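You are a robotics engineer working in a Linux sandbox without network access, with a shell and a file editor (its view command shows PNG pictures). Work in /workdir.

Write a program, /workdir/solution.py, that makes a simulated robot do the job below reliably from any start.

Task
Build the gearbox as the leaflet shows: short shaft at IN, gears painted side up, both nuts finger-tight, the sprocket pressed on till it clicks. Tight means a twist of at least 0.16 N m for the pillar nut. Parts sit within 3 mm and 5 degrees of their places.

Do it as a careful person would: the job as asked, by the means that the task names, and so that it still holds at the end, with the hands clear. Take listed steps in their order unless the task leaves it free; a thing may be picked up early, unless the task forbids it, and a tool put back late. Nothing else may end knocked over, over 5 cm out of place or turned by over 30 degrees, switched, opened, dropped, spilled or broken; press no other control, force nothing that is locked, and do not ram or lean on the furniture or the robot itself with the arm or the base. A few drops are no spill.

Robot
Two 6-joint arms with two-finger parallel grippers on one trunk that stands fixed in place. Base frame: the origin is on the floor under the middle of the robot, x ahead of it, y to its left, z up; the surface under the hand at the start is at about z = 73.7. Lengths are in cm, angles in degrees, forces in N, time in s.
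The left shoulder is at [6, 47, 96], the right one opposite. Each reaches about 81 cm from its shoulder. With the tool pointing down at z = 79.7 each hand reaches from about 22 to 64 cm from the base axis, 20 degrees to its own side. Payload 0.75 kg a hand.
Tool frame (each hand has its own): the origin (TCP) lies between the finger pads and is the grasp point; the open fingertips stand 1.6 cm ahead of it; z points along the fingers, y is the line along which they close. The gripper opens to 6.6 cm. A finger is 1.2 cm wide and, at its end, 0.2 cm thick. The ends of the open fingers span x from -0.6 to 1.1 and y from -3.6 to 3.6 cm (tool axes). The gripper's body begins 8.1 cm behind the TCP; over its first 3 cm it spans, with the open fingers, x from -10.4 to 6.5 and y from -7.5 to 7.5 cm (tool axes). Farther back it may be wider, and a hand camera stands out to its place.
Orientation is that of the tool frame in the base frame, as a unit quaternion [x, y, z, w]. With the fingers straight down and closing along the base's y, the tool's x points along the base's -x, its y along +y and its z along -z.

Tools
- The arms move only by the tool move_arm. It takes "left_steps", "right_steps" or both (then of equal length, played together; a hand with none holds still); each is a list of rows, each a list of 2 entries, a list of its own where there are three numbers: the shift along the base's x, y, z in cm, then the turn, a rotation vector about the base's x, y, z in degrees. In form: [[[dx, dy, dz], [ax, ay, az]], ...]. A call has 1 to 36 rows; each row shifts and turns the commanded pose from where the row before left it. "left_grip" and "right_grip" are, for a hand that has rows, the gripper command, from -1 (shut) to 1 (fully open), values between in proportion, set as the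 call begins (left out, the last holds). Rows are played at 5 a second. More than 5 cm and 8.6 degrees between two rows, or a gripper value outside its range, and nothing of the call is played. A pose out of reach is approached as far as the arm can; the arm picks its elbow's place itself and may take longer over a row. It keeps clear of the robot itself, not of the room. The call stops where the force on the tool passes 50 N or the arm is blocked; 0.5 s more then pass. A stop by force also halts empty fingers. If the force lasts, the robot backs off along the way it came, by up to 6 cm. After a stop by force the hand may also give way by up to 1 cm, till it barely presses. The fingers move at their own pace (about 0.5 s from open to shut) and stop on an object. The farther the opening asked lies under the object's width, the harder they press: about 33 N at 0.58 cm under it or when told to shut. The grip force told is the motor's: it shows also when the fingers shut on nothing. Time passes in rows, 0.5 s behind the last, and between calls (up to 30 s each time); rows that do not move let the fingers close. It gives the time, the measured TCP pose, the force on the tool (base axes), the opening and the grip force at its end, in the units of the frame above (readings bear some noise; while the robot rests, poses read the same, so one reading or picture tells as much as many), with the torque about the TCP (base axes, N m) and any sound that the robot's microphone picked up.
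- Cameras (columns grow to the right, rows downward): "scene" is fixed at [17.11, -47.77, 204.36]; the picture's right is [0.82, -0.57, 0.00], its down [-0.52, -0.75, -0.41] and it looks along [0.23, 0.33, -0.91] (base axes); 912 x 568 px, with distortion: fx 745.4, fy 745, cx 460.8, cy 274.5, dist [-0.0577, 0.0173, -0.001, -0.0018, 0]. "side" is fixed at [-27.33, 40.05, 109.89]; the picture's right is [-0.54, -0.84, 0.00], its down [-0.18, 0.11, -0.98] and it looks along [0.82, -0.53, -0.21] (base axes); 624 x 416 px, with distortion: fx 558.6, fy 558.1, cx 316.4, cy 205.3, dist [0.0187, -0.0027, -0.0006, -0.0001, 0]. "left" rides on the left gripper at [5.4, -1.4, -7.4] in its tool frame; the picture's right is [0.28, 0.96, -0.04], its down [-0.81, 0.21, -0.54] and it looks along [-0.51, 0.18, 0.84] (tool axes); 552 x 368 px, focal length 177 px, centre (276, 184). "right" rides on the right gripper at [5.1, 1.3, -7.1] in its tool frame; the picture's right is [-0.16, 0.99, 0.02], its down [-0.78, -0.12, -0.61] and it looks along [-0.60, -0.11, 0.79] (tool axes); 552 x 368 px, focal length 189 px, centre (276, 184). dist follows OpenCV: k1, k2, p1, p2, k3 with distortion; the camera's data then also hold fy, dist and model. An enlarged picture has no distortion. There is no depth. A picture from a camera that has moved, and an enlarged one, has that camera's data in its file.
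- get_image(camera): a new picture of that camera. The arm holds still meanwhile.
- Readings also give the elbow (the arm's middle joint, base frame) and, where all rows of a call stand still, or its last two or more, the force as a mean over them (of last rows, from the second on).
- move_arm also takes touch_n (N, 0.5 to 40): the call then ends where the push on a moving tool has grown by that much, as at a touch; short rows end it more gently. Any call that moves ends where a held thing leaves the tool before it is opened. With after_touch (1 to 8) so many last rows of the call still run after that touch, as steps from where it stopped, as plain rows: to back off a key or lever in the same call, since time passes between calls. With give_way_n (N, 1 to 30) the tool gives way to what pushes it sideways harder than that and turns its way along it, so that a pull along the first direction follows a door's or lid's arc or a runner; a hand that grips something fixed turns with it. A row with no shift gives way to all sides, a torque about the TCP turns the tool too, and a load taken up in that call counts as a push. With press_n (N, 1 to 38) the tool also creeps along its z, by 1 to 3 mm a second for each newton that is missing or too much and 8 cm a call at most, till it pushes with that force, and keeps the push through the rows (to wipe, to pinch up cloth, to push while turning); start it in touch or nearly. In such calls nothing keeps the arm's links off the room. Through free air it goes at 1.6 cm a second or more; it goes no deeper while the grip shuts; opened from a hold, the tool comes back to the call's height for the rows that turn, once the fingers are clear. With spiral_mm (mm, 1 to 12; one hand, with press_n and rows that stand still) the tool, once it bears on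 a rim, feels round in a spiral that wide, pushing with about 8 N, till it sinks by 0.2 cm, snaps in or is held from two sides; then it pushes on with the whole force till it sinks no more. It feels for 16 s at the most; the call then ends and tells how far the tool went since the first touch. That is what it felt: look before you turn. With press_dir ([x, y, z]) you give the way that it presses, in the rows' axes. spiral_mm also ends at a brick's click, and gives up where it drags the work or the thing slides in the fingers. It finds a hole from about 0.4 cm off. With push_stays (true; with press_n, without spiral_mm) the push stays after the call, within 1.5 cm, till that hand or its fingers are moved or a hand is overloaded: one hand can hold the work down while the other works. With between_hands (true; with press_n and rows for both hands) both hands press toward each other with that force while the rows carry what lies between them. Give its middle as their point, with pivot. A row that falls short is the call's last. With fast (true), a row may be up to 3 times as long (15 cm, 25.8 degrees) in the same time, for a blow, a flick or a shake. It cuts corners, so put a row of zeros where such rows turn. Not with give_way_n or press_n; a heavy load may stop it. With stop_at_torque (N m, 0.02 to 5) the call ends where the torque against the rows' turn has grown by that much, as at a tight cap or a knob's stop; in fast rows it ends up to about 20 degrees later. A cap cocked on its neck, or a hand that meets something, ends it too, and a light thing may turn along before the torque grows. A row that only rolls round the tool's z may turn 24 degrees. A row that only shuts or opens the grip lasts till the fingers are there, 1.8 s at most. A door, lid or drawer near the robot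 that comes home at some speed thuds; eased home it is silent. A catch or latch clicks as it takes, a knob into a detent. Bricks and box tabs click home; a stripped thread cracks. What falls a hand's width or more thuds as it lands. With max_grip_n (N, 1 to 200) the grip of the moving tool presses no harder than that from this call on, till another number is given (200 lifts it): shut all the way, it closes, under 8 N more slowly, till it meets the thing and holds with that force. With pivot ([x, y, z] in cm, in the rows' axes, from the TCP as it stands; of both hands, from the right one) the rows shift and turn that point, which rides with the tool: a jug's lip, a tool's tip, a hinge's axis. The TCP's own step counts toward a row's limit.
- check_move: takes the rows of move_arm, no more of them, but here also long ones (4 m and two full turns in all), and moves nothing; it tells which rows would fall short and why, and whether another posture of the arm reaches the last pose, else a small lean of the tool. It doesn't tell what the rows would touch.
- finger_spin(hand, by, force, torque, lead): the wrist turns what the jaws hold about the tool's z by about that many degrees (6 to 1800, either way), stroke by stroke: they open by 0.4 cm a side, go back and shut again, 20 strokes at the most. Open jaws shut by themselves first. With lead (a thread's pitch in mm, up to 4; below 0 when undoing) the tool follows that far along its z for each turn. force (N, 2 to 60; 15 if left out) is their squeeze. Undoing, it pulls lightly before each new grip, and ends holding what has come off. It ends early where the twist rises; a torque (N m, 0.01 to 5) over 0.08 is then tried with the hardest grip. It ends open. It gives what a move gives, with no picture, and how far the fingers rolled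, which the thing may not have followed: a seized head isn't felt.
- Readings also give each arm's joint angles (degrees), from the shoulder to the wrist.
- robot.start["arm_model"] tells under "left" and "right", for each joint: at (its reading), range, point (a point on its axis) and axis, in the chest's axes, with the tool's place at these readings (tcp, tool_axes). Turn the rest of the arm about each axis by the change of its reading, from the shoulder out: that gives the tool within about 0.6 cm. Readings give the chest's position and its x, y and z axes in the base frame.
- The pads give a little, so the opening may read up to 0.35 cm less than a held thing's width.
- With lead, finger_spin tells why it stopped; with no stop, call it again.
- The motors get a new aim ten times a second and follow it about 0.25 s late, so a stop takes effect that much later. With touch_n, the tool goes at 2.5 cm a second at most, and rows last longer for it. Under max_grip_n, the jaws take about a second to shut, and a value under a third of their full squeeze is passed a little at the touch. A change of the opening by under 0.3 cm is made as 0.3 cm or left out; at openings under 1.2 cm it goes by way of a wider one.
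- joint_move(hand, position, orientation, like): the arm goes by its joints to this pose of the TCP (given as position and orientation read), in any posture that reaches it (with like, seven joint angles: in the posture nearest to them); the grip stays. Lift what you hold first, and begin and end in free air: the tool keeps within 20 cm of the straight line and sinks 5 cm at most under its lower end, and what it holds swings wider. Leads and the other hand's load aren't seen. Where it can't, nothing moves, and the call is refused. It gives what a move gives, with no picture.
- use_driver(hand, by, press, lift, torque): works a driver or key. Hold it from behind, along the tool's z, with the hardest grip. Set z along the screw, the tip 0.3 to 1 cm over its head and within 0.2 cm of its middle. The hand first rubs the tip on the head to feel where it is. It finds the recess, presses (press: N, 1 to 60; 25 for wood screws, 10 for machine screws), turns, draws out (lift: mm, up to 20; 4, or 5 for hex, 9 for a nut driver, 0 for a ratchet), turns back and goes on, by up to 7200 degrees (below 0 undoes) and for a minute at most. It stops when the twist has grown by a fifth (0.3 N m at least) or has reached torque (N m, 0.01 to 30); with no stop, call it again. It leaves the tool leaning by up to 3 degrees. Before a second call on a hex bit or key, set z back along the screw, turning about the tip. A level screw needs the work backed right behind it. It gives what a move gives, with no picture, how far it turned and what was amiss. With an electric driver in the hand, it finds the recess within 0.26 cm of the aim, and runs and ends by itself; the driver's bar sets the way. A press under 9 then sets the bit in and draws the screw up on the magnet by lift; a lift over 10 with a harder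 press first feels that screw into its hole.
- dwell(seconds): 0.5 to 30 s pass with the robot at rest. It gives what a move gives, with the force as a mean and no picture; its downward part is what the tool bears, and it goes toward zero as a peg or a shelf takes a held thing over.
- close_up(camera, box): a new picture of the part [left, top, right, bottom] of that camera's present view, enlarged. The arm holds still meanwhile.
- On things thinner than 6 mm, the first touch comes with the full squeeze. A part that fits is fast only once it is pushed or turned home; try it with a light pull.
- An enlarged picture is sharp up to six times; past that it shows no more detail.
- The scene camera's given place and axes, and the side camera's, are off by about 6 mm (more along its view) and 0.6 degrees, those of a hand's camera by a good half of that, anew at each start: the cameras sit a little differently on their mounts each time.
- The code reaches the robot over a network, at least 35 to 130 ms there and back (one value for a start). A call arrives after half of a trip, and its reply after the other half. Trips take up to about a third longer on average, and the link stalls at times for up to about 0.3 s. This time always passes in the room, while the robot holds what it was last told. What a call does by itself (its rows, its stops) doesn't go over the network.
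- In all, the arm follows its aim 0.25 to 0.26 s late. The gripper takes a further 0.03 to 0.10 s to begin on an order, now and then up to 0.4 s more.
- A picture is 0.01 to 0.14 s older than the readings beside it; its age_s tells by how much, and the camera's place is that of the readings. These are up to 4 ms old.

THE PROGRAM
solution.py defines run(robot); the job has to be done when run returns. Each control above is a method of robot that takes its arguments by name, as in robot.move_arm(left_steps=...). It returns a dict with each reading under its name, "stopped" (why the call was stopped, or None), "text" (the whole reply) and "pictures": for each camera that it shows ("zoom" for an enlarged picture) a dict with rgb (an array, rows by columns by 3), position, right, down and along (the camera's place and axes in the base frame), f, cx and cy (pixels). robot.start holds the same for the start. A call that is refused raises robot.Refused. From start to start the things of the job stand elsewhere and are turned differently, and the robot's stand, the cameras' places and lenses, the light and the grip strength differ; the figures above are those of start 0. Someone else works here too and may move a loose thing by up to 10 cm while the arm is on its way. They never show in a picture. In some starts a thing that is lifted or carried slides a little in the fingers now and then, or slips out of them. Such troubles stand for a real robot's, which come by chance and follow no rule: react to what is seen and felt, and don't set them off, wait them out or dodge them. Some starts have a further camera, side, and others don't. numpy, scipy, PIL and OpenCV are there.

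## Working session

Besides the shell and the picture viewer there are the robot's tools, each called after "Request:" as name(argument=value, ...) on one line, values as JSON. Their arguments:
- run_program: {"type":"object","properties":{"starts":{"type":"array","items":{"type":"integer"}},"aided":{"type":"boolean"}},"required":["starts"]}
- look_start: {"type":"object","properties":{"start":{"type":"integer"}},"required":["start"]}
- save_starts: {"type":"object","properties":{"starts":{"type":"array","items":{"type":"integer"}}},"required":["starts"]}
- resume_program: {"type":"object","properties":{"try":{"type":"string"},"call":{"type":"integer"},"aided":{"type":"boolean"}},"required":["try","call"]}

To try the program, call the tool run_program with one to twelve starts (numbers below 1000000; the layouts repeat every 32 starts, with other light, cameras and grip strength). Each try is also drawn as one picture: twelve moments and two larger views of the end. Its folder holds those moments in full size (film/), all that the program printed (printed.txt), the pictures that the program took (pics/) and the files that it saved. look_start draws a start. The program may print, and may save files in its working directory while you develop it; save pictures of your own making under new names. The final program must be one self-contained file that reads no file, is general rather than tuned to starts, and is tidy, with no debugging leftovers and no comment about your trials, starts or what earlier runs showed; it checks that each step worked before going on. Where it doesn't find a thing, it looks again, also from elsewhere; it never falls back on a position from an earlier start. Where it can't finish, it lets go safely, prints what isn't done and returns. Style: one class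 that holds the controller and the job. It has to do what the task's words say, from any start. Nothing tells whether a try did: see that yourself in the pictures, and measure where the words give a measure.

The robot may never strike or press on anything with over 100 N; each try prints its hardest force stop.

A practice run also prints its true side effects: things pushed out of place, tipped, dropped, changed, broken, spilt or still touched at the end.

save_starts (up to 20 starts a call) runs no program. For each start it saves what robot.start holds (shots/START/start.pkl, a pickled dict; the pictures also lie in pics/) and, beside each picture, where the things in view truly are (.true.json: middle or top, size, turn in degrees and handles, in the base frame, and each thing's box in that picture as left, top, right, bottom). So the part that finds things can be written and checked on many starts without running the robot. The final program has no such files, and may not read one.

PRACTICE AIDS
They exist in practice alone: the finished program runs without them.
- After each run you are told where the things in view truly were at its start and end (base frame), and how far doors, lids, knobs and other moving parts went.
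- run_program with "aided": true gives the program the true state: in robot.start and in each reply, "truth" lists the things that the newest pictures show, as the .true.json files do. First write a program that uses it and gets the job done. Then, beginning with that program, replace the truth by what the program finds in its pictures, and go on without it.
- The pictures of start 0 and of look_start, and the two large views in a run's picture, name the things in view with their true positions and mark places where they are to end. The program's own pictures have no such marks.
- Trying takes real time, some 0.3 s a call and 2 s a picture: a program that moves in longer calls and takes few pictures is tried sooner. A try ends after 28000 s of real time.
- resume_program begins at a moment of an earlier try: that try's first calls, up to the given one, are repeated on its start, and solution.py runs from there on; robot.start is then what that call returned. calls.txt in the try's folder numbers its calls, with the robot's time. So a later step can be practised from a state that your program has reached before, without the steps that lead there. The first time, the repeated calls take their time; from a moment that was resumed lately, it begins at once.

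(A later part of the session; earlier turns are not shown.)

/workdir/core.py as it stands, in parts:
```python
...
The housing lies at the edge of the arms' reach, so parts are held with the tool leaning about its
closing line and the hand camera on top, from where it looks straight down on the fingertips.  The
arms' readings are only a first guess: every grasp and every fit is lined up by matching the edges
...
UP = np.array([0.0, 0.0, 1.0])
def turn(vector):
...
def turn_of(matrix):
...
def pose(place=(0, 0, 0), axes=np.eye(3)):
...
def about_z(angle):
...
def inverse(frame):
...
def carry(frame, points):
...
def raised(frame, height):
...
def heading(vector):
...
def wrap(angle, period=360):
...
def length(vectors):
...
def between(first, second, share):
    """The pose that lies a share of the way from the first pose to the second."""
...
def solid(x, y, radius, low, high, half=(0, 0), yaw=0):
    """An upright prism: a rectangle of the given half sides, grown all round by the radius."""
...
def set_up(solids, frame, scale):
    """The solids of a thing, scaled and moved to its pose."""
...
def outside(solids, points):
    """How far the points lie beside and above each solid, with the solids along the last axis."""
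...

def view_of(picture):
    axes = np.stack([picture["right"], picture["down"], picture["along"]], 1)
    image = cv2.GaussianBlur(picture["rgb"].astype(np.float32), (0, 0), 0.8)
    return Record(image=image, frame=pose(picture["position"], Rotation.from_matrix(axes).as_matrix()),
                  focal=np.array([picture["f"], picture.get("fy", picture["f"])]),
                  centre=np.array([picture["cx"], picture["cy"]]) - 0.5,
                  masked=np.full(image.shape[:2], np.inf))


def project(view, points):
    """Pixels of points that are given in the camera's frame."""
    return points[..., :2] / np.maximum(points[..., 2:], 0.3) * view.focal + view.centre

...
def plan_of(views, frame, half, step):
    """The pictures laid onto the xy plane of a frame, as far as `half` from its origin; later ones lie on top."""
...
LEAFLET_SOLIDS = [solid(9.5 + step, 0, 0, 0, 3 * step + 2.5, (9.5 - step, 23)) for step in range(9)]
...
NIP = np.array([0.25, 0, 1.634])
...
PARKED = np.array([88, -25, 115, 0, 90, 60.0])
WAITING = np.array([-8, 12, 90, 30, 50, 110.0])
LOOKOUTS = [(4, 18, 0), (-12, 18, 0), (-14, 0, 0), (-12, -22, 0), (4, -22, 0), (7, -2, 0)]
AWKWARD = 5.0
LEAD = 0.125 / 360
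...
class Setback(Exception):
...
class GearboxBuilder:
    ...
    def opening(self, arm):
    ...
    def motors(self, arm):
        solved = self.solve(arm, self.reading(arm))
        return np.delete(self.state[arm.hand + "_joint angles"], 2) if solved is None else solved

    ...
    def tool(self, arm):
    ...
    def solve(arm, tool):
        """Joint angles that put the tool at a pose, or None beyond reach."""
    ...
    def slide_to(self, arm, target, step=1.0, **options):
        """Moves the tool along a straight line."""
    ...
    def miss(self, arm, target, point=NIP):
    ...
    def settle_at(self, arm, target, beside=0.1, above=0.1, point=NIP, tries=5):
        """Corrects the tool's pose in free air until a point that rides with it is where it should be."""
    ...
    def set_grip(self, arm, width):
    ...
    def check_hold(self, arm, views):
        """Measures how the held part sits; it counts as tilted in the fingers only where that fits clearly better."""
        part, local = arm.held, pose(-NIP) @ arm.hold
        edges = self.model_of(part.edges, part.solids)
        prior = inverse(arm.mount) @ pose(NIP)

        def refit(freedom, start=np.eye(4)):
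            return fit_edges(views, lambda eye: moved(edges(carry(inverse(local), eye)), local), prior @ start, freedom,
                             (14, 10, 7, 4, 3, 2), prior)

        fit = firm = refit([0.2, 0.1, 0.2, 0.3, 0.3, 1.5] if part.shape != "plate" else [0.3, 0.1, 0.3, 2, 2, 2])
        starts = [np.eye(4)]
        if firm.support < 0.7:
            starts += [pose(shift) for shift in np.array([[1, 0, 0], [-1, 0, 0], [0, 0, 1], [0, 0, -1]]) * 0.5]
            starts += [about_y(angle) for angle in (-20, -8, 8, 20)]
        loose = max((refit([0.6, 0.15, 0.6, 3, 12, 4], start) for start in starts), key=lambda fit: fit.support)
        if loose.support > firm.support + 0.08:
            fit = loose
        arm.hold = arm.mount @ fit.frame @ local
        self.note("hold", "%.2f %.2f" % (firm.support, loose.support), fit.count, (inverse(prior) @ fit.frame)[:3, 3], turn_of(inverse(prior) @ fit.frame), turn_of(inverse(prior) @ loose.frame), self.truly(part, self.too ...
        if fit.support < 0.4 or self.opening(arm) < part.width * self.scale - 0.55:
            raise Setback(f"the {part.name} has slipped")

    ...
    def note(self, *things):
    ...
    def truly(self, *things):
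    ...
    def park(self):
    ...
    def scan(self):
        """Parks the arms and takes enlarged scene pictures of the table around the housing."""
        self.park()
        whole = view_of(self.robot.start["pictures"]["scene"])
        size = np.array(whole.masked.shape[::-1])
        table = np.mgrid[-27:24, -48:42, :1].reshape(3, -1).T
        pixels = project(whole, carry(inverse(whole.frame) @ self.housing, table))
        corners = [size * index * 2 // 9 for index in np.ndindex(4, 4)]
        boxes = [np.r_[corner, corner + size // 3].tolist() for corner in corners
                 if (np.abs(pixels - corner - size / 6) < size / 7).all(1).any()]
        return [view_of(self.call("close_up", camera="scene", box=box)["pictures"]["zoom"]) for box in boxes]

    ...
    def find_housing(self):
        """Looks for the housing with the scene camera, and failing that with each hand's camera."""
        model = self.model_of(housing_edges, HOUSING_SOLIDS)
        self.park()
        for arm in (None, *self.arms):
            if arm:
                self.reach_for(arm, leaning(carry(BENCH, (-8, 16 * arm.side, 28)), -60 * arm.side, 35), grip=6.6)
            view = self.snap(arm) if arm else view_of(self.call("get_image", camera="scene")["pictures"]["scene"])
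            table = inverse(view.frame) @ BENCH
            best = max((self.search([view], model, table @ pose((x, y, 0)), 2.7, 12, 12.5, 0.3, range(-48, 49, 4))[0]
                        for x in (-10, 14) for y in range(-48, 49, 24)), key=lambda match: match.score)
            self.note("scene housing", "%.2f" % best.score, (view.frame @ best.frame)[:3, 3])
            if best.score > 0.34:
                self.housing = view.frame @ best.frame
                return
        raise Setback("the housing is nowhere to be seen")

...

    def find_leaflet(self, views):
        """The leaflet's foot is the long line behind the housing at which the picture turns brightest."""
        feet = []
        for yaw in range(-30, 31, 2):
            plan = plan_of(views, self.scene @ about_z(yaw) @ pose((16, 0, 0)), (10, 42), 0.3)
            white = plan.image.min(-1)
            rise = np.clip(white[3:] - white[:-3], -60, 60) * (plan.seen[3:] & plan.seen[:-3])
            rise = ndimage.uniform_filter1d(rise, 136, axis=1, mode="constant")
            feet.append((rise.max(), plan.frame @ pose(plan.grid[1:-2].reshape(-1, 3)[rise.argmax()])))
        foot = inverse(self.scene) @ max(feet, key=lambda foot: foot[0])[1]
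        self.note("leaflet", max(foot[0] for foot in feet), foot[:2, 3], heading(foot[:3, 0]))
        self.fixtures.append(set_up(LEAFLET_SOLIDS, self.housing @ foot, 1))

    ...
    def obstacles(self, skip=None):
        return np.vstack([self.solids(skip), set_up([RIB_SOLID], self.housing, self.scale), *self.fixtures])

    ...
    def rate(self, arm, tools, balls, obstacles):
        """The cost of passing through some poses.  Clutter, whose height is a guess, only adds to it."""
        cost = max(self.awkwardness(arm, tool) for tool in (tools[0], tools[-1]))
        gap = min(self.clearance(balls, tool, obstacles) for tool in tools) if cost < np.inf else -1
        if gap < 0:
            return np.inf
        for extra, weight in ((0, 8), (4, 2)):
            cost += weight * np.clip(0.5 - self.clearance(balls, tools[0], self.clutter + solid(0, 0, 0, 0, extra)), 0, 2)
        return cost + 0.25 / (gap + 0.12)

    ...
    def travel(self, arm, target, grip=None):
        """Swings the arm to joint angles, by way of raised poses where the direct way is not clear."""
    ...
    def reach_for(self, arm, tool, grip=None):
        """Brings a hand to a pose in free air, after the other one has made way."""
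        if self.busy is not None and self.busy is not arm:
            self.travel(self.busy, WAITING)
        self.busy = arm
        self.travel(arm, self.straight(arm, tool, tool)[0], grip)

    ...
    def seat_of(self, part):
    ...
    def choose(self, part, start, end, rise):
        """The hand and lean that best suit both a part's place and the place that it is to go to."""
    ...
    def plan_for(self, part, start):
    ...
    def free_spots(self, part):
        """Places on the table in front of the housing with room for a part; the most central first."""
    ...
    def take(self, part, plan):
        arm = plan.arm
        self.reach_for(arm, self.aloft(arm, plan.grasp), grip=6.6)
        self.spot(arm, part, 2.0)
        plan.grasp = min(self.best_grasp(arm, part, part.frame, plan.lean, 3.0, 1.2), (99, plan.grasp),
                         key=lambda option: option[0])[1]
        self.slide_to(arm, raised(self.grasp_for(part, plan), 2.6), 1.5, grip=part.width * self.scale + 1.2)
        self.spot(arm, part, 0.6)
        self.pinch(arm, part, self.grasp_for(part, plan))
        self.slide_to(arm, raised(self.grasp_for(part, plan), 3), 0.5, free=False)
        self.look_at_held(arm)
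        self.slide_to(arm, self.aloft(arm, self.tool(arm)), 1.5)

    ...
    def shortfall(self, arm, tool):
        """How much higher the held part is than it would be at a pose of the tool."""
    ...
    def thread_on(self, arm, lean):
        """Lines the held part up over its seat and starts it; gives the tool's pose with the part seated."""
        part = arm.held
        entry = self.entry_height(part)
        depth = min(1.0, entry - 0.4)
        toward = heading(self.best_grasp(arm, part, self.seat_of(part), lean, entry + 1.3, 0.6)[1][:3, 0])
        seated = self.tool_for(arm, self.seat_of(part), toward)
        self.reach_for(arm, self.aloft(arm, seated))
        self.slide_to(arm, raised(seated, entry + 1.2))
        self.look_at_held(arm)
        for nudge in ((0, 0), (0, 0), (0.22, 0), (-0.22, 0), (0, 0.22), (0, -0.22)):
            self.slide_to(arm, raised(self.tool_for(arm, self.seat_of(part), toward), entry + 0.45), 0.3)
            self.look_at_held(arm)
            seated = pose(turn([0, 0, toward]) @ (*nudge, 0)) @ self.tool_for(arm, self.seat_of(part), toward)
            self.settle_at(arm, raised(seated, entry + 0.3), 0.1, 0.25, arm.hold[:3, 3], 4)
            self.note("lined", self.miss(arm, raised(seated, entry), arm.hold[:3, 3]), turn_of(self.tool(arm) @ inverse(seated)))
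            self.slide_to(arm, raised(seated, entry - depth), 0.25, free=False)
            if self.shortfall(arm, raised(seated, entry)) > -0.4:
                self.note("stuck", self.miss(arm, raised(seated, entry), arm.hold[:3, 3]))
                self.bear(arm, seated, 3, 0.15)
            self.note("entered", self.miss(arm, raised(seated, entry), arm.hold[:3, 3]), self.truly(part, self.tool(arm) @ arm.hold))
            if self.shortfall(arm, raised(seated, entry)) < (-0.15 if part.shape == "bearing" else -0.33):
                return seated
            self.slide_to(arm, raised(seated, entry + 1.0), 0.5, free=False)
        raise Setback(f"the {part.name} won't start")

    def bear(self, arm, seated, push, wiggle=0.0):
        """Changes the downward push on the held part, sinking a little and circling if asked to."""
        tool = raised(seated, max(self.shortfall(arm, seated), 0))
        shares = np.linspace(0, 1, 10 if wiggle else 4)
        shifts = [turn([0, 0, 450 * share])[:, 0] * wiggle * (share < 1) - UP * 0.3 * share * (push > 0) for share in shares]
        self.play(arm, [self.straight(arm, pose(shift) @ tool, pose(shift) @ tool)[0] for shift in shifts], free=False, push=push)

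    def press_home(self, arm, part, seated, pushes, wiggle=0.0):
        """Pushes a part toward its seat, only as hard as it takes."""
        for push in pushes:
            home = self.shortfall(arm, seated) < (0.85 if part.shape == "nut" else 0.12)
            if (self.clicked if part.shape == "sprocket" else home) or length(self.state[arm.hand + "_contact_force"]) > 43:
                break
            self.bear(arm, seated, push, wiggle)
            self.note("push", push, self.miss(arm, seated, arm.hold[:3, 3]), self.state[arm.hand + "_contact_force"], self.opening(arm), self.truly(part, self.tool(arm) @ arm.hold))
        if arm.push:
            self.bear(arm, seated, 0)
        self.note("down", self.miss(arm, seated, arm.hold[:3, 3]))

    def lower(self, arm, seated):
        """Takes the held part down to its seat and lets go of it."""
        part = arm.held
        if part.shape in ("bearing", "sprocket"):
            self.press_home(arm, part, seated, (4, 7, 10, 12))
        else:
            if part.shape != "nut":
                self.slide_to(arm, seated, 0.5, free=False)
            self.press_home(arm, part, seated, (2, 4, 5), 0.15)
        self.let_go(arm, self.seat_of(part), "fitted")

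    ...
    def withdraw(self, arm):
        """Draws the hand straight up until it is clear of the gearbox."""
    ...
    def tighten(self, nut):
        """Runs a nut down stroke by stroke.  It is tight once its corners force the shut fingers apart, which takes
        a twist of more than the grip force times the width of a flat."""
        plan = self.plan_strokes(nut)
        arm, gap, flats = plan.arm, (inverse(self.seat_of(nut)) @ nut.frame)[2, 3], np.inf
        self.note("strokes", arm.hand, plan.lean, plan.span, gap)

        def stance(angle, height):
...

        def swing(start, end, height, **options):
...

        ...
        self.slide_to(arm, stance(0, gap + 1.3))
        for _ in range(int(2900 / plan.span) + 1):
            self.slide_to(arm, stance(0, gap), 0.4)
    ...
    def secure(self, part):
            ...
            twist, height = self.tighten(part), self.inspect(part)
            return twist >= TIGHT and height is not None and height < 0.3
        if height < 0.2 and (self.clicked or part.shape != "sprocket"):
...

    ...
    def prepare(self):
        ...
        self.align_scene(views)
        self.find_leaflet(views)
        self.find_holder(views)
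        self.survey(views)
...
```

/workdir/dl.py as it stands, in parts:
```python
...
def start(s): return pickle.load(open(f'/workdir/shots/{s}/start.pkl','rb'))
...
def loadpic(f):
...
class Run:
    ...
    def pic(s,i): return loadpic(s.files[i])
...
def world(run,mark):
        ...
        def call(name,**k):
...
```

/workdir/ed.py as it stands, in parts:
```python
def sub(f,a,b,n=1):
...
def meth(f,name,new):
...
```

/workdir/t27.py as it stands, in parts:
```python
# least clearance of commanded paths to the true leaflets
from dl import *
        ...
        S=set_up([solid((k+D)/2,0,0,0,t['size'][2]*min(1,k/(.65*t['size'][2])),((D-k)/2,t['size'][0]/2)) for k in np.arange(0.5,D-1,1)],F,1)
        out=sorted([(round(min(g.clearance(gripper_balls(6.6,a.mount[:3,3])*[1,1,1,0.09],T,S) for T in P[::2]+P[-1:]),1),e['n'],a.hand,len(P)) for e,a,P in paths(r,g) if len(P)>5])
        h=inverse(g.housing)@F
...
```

View /workdir/tmp/a.png

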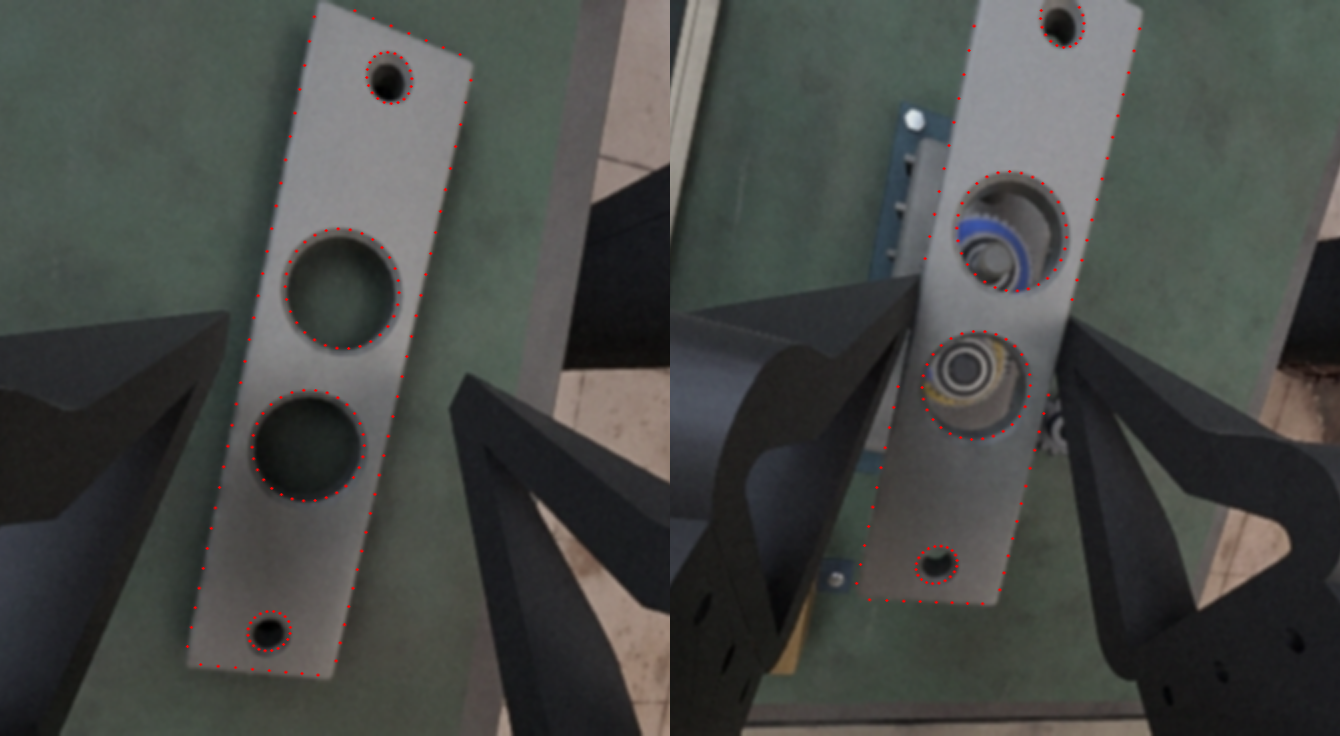

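```bash
cd /workdir && python3 - <<'E'
from ed import *
meth('25','view_of','''
def view_of(picture):
    axes = np.stack([picture["right"], picture["down"], picture["along"]], 1)
    focal = np.array([picture["f"], picture.get("fy", picture["f"])])
    centre = np.array([picture["cx"], picture["cy"]]) - 0.5
    image = cv2.GaussianBlur(picture["rgb"].astype(np.float32), (0, 0), 0.8)
    if "dist" in picture:
        lens = np.array([[focal[0], 0, centre[0]], [0, focal[1], centre[1]], [0, 0, 1]])
        image = cv2.undistort(image, lens, np.array(picture["dist"], float))
    return Record(image=image, frame=pose(picture["position"], Rotation.from_matrix(axes).as_matrix()),
                  focal=focal, centre=centre, masked=np.full(image.shape[:2], np.inf))
''')
sub('47','''whole = view_of(self.robot.start["pictures"]["scene"])''','''whole = self.overview()''')
sub('47','''return [view_of(self.call("close_up", camera="scene"''','''return [whole] + [view_of(self.call("close_up", camera="scene"''')
sub('47','''view_of(self.call("get_image", camera="scene")["pictures"]["scene"])''','self.overview()')
meth('47','park','''
    def overview(self):
        """Parks the arms and takes a scene picture."""
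        for arm in sorted(self.arms, key=lambda arm: arm is not self.busy):
            if np.abs(self.angles(arm) - PARKED).max() > 10:
                self.travel(arm, PARKED)
        self.busy = None
        return view_of(self.call("get_image", camera="scene")["pictures"]["scene"])
''')
sub('47','        self.park()\n','',0)
sub('47','Parks the arms and takes enlarged scene pictures of the table around the housing.','A scene picture, and enlarged ones of the table around the housing.')
meth('47','find_leaflet','''
    def find_leaflet(self, view, beside):
        """A leaflet's foot is the long line at the back of the table at which the picture turns brightest."""
        feet = []
        for yaw in range(-30, 31, 2):
            plan = plan_of([view], self.scene @ pose((15, beside, 0)) @ about_z(yaw), (12, 40), 0.3)
            white = plan.image.min(-1)
            rise = (np.clip(white[3:] - white[:-3], 0, 60) - 25) * (plan.seen[3:] & plan.seen[:-3])
            rise = ndimage.uniform_filter1d(rise, 136, axis=1, mode="constant")
            feet.append((rise.max(), plan.frame @ pose(plan.grid[1:-2].reshape(-1, 3)[rise.argmax()])))
        rise, foot = max(feet, key=lambda foot: foot[0])
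        self.note("leaflet", rise, carry(inverse(self.scene) @ foot, [[0, 20.5, 0], [0, -20.5, 0]])[:, :2].round().tolist())
        if rise > 4:
            self.fixtures.append(set_up(LEAFLET_SOLIDS, self.housing @ inverse(self.scene) @ foot, 1))
''')
sub('70','''        self.find_leaflet(views)
''','''        for beside in (0, -60):
            self.find_leaflet(views[0], beside)
''')
sub('40','WAITING = np.array([-8, 12, 90, 30, 50, 110.0])','WAITING = np.array([-8, -25, 112, 15, 70, 100.0])\nPLATFORM = solid(-2, 0, 1.5, 0, 84.2, (20, 60))')
sub('50','self.housing, self.scale), *self.fixtures])','self.housing, self.scale), PLATFORM, *self.fixtures])')
meth('50','clearance','''
    def clearance(self, arm, balls, tool, obstacles):
        """The least gap that the forearm and some balls that ride with the tool leave to obstacles and table."""
        wrist = tool[:3, 3] - arm.wrist * tool[:3, 2]
        elbow = (wrist + arm.shoulder) / 2 + UP * np.sqrt(max(arm.fore ** 2 - length(wrist - arm.shoulder) ** 2 / 4, 0))
        points = np.vstack([carry(tool, balls[:, :3]), np.linspace(wrist, elbow, 7)[1:5]])
        radii = np.r_[balls[:, 3], [3.5] * 4]
        beside, above = outside(obstacles[outside(obstacles, tool[:3, 3])[0] < 30], points[:, None])
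        gaps = np.hypot(np.maximum(beside, 0), np.maximum(above, 0)) + np.minimum(np.maximum(beside, above), 0)
        floor = np.where(radii > 0.1, points[:, 2] - self.housing[2, 3], 9)
        return (np.minimum(gaps.min(1, initial=9), floor) - radii).min()
''')
sub('50','self.clearance(balls','self.clearance(arm, balls',0)
sub('50','''        if gap < 0:
            return np.inf''','''        if gap < -0.4:
            return np.inf''')
sub('50','return cost + 0.25 / (gap + 0.12)','return cost + 0.25 / (max(gap, 0) + 0.12) - 30 * min(gap, 0)')
sub('60','grip=part.width * self.scale + 1.2)\n        self.spot','grip=part.width * self.scale + (1.2 if plan.cost < AWKWARD else 0.7))\n        self.spot')
sub('45','[0.3, 0.1, 0.3, 2, 2, 2]','[0.3, 0.1, 0.3, 0.25, 2, 0.25]')
meth('40','straight','''
    def joints_for(self, arm, tool):
        """Joint angles for a pose, which is leaned about the fingertips if it lies just beyond reach."""
        wrist = tool[:3, 3] - arm.wrist * tool[:3, 2] - arm.shoulder
        axis = np.cross(tool[:3, 2], wrist / length(wrist))
        lean = np.degrees(axis * max(length(wrist) + 0.3 - arm.upper - arm.fore, 0) / (arm.wrist * axis @ axis))
        angles = self.solve(arm, tool @ pose(NIP, turn(lean @ tool[:3, :3])) @ pose(-NIP))
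        if angles is None or length(lean) > 5:
            raise Setback("a move is out of reach")
        return angles

    def straight(self, arm, start, end, step=1.0):
        count = int(max(length(end[:3, 3] - start[:3, 3]) / step, length(turn_of(end @ inverse(start))) / 5)) + 1
        return [self.joints_for(arm, between(start, end, share)) for share in np.linspace(0, 1, count + 1)[1:]]
''')
sub('50','self.straight(arm, tool, tool)[0]','self.joints_for(arm, tool)')
sub('60','self.straight(arm, pose(shift) @ tool, pose(shift) @ tool)[0]','self.joints_for(arm, pose(shift) @ tool)')
sub('60','self.solve(arm,','self.joints_for(arm,',0)
sub('60','''(-0.15 if part.shape == "bearing" else -0.33):
                return seated
            self.slide_to(arm, raised(seated, entry + 1.0), 0.5, free=False)
''','''(-0.15 if part.shape in PUSH_FITS else -0.33):
                return seated
            self.slide_to(arm, raised(seated, entry + 1.0), 0.5, free=False)
            if self.shortfall(arm, raised(seated, entry)) < 0.15:
                return seated
''')
sub('40','AWKWARD =','PUSH_FITS = ("bearing", "nut", "sprocket")\nAWKWARD =')
sub('60','''        if part.shape in ("bearing", "sprocket"):
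            self.press_home(arm, part, seated, (4, 7, 10, 12))
        else:
            if part.shape != "nut":
                self.slide_to(arm, seated, 0.5, free=False)
''','''        if part.shape in PUSH_FITS:
            self.press_home(arm, part, seated, (4, 6, 8, 10))
        else:
            self.slide_to(arm, seated, 0.5, free=False)
''')
sub('60','(0.85 if part.shape == "nut"','(0.8 if part.shape == "nut"')
s=open('src/60_hand.py').read(); i=s.index('        for _ in range(int(2900')
open('src/60_hand.py','w').write(s[:i]+'''        angle = 0.0
        for _ in range(int(3000 / plan.span) + 1):
            self.slide_to(arm, stance(angle, gap), 0.4)
            self.settle_at(arm, stance(angle, gap), 0.2, 0.15, tries=3)
            self.set_grip(arm, 0)
            self.note("stroke", "%.2f" % gap, self.miss(arm, stance(angle, gap)), self.opening(arm), self.truly(nut, self.seat_of(nut)))
            if not 0.95 < self.opening(arm) < 1.6:
                raise Setback("the fingers missed the nut")
            flats, trials = np.inf, 0
            while angle < plan.span - 1 or trials and angle < plan.span + 17:
                flats, end = min(flats, self.opening(arm)), angle + 8 if trials else plan.span
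                stopped = swing(angle, end, gap, free=False, **({} if trials else {"stop_at_torque": 0.13}))
                if stopped:
                    end = np.clip(wrap(plan.first - heading(self.tool(arm)[:3, 0]) - 150) + 150, angle, end)
                angle, gap, spread = end, gap - LEAD * (end - angle), self.opening(arm) - flats
                self.note("swung", "%.0f" % angle, stopped, self.miss(arm, stance(angle, gap)), self.opening(arm), self.state[arm.hand + "_wrist_torque"][2], self.state[arm.hand + "_grip_force"], self.truly(nut, self.seat_of(nut)))
                if spread > 0.075:
                    twist = self.state[arm.hand + "_grip_force"] * 0.0075 * self.scale
                    self.set_grip(arm, 3.4)
                    self.withdraw(arm)
                    return twist
                trials = 3 if stopped or spread > 0.035 and not trials else max(trials - 1, 0)
            self.set_grip(arm, 3.4)
            swing(angle, angle - plan.span, gap + 0.3)
            angle -= plan.span
        raise Setback("the nut doesn't get tight")
''')
sub('60','arm, gap, flats = plan.arm, (inverse(self.seat_of(nut)) @ nut.frame)[2, 3], np.inf','arm, gap = plan.arm, (inverse(self.seat_of(nut)) @ nut.frame)[2, 3]')
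sub('70','height is not None and height < 0.3','height is not None and height < 0.22')
sub('t27.py','g.clearance(gripper','g.clearance(a,gripper')
E
python3 build.py full; cat > t28.py <<'E'
from dl import *
from core import *
for s in (14,1,2,3,4,6,7,8,9,11,12,13):
    r,g=world(f'023_start{s}','p0'); v=view_of(loadpic(r.d+'/pics/000_scene.png') if r.pe[-1]['args']['camera']!='scene' else r.pic(len(r.pe)-1)); o=[]; g.note=lambda *a:o.append((round(float(a[1])),a[2]))
    for b in (0,-60): g.find_leaflet(v,b)
    print(s,o)
    if s in(6,7):
        r,g=world(f'023_start{s}','p10' if s==6 else 'p9'); p=g.parts[10 if s==6 else 9]; pl=g.plan_for(p,p.frame); print('  plan',pl.cost,getattr(pl,'lean',None),[(round(g.choose(p,p.frame,q,3).cost,1),round(g.plan_for(p,q).cost,1)) for q in g.free_spots(p)[:24:6]])
E
python3 t28.py
```

```text
14 [(35, [[18.0, 24.0], [15.0, -17.0]]), (14, [[14.0, -37.0], [22.0, -77.0]])]
1 [(35, [[18.0, 24.0], [15.0, -17.0]]), (14, [[14.0, -37.0], [22.0, -77.0]])]
2 [(35, [[21.0, 20.0], [15.0, -20.0]]), (25, [[25.0, -42.0], [11.0, -80.0]])]
3 [(32, [[14.0, 20.0], [15.0, -21.0]]), (9, [[11.0, -43.0], [13.0, -84.0]])]
4 [(34, [[15.0, 15.0], [23.0, -25.0]]), (34, [[17.0, -43.0], [15.0, -84.0]])]
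6 [(34, [[11.0, 10.0], [13.0, -31.0]]), (15, [[8.0, -41.0], [24.0, -80.0]])]
  plan 5.322079392663262 10 [(np.float64(4.5), np.float64(2.0)), (np.float64(4.3), np.float64(1.3)), (np.float64(5.0), np.float64(1.9)), (np.float64(4.2), np.float64(1.8))]
7 [(34, [[22.0, 21.0], [15.0, -20.0]]), (34, [[19.0, -43.0], [12.0, -83.0]])]
  plan 4.366205362741405 30 [(np.float64(4.0), np.float64(1.4)), (np.float64(3.9), np.float64(1.3)), (np.float64(3.8), np.float64(1.3)), (np.float64(3.8), np.float64(1.3))]
8 [(32, [[10.0, 11.0], [7.0, -30.0]]), (12, [[8.0, -47.0], [16.0, -87.0]])]
9 [(35, [[13.0, 23.0], [19.0, -18.0]]), (2, [[-1.0, -53.0], [20.0, -88.0]])]
11 [(24, [[11.0, 13.0], [21.0, -27.0]]), (30, [[18.0, -40.0], [21.0, -81.0]])]
12 [(33, [[15.0, 27.0], [14.0, -14.0]]), (35, [[25.0, -33.0], [10.0, -71.0]])]
13 [(30, [[21.0, 25.0], [15.0, -16.0]]), (22, [[24.0, -43.0], [7.0, -81.0]])]
```

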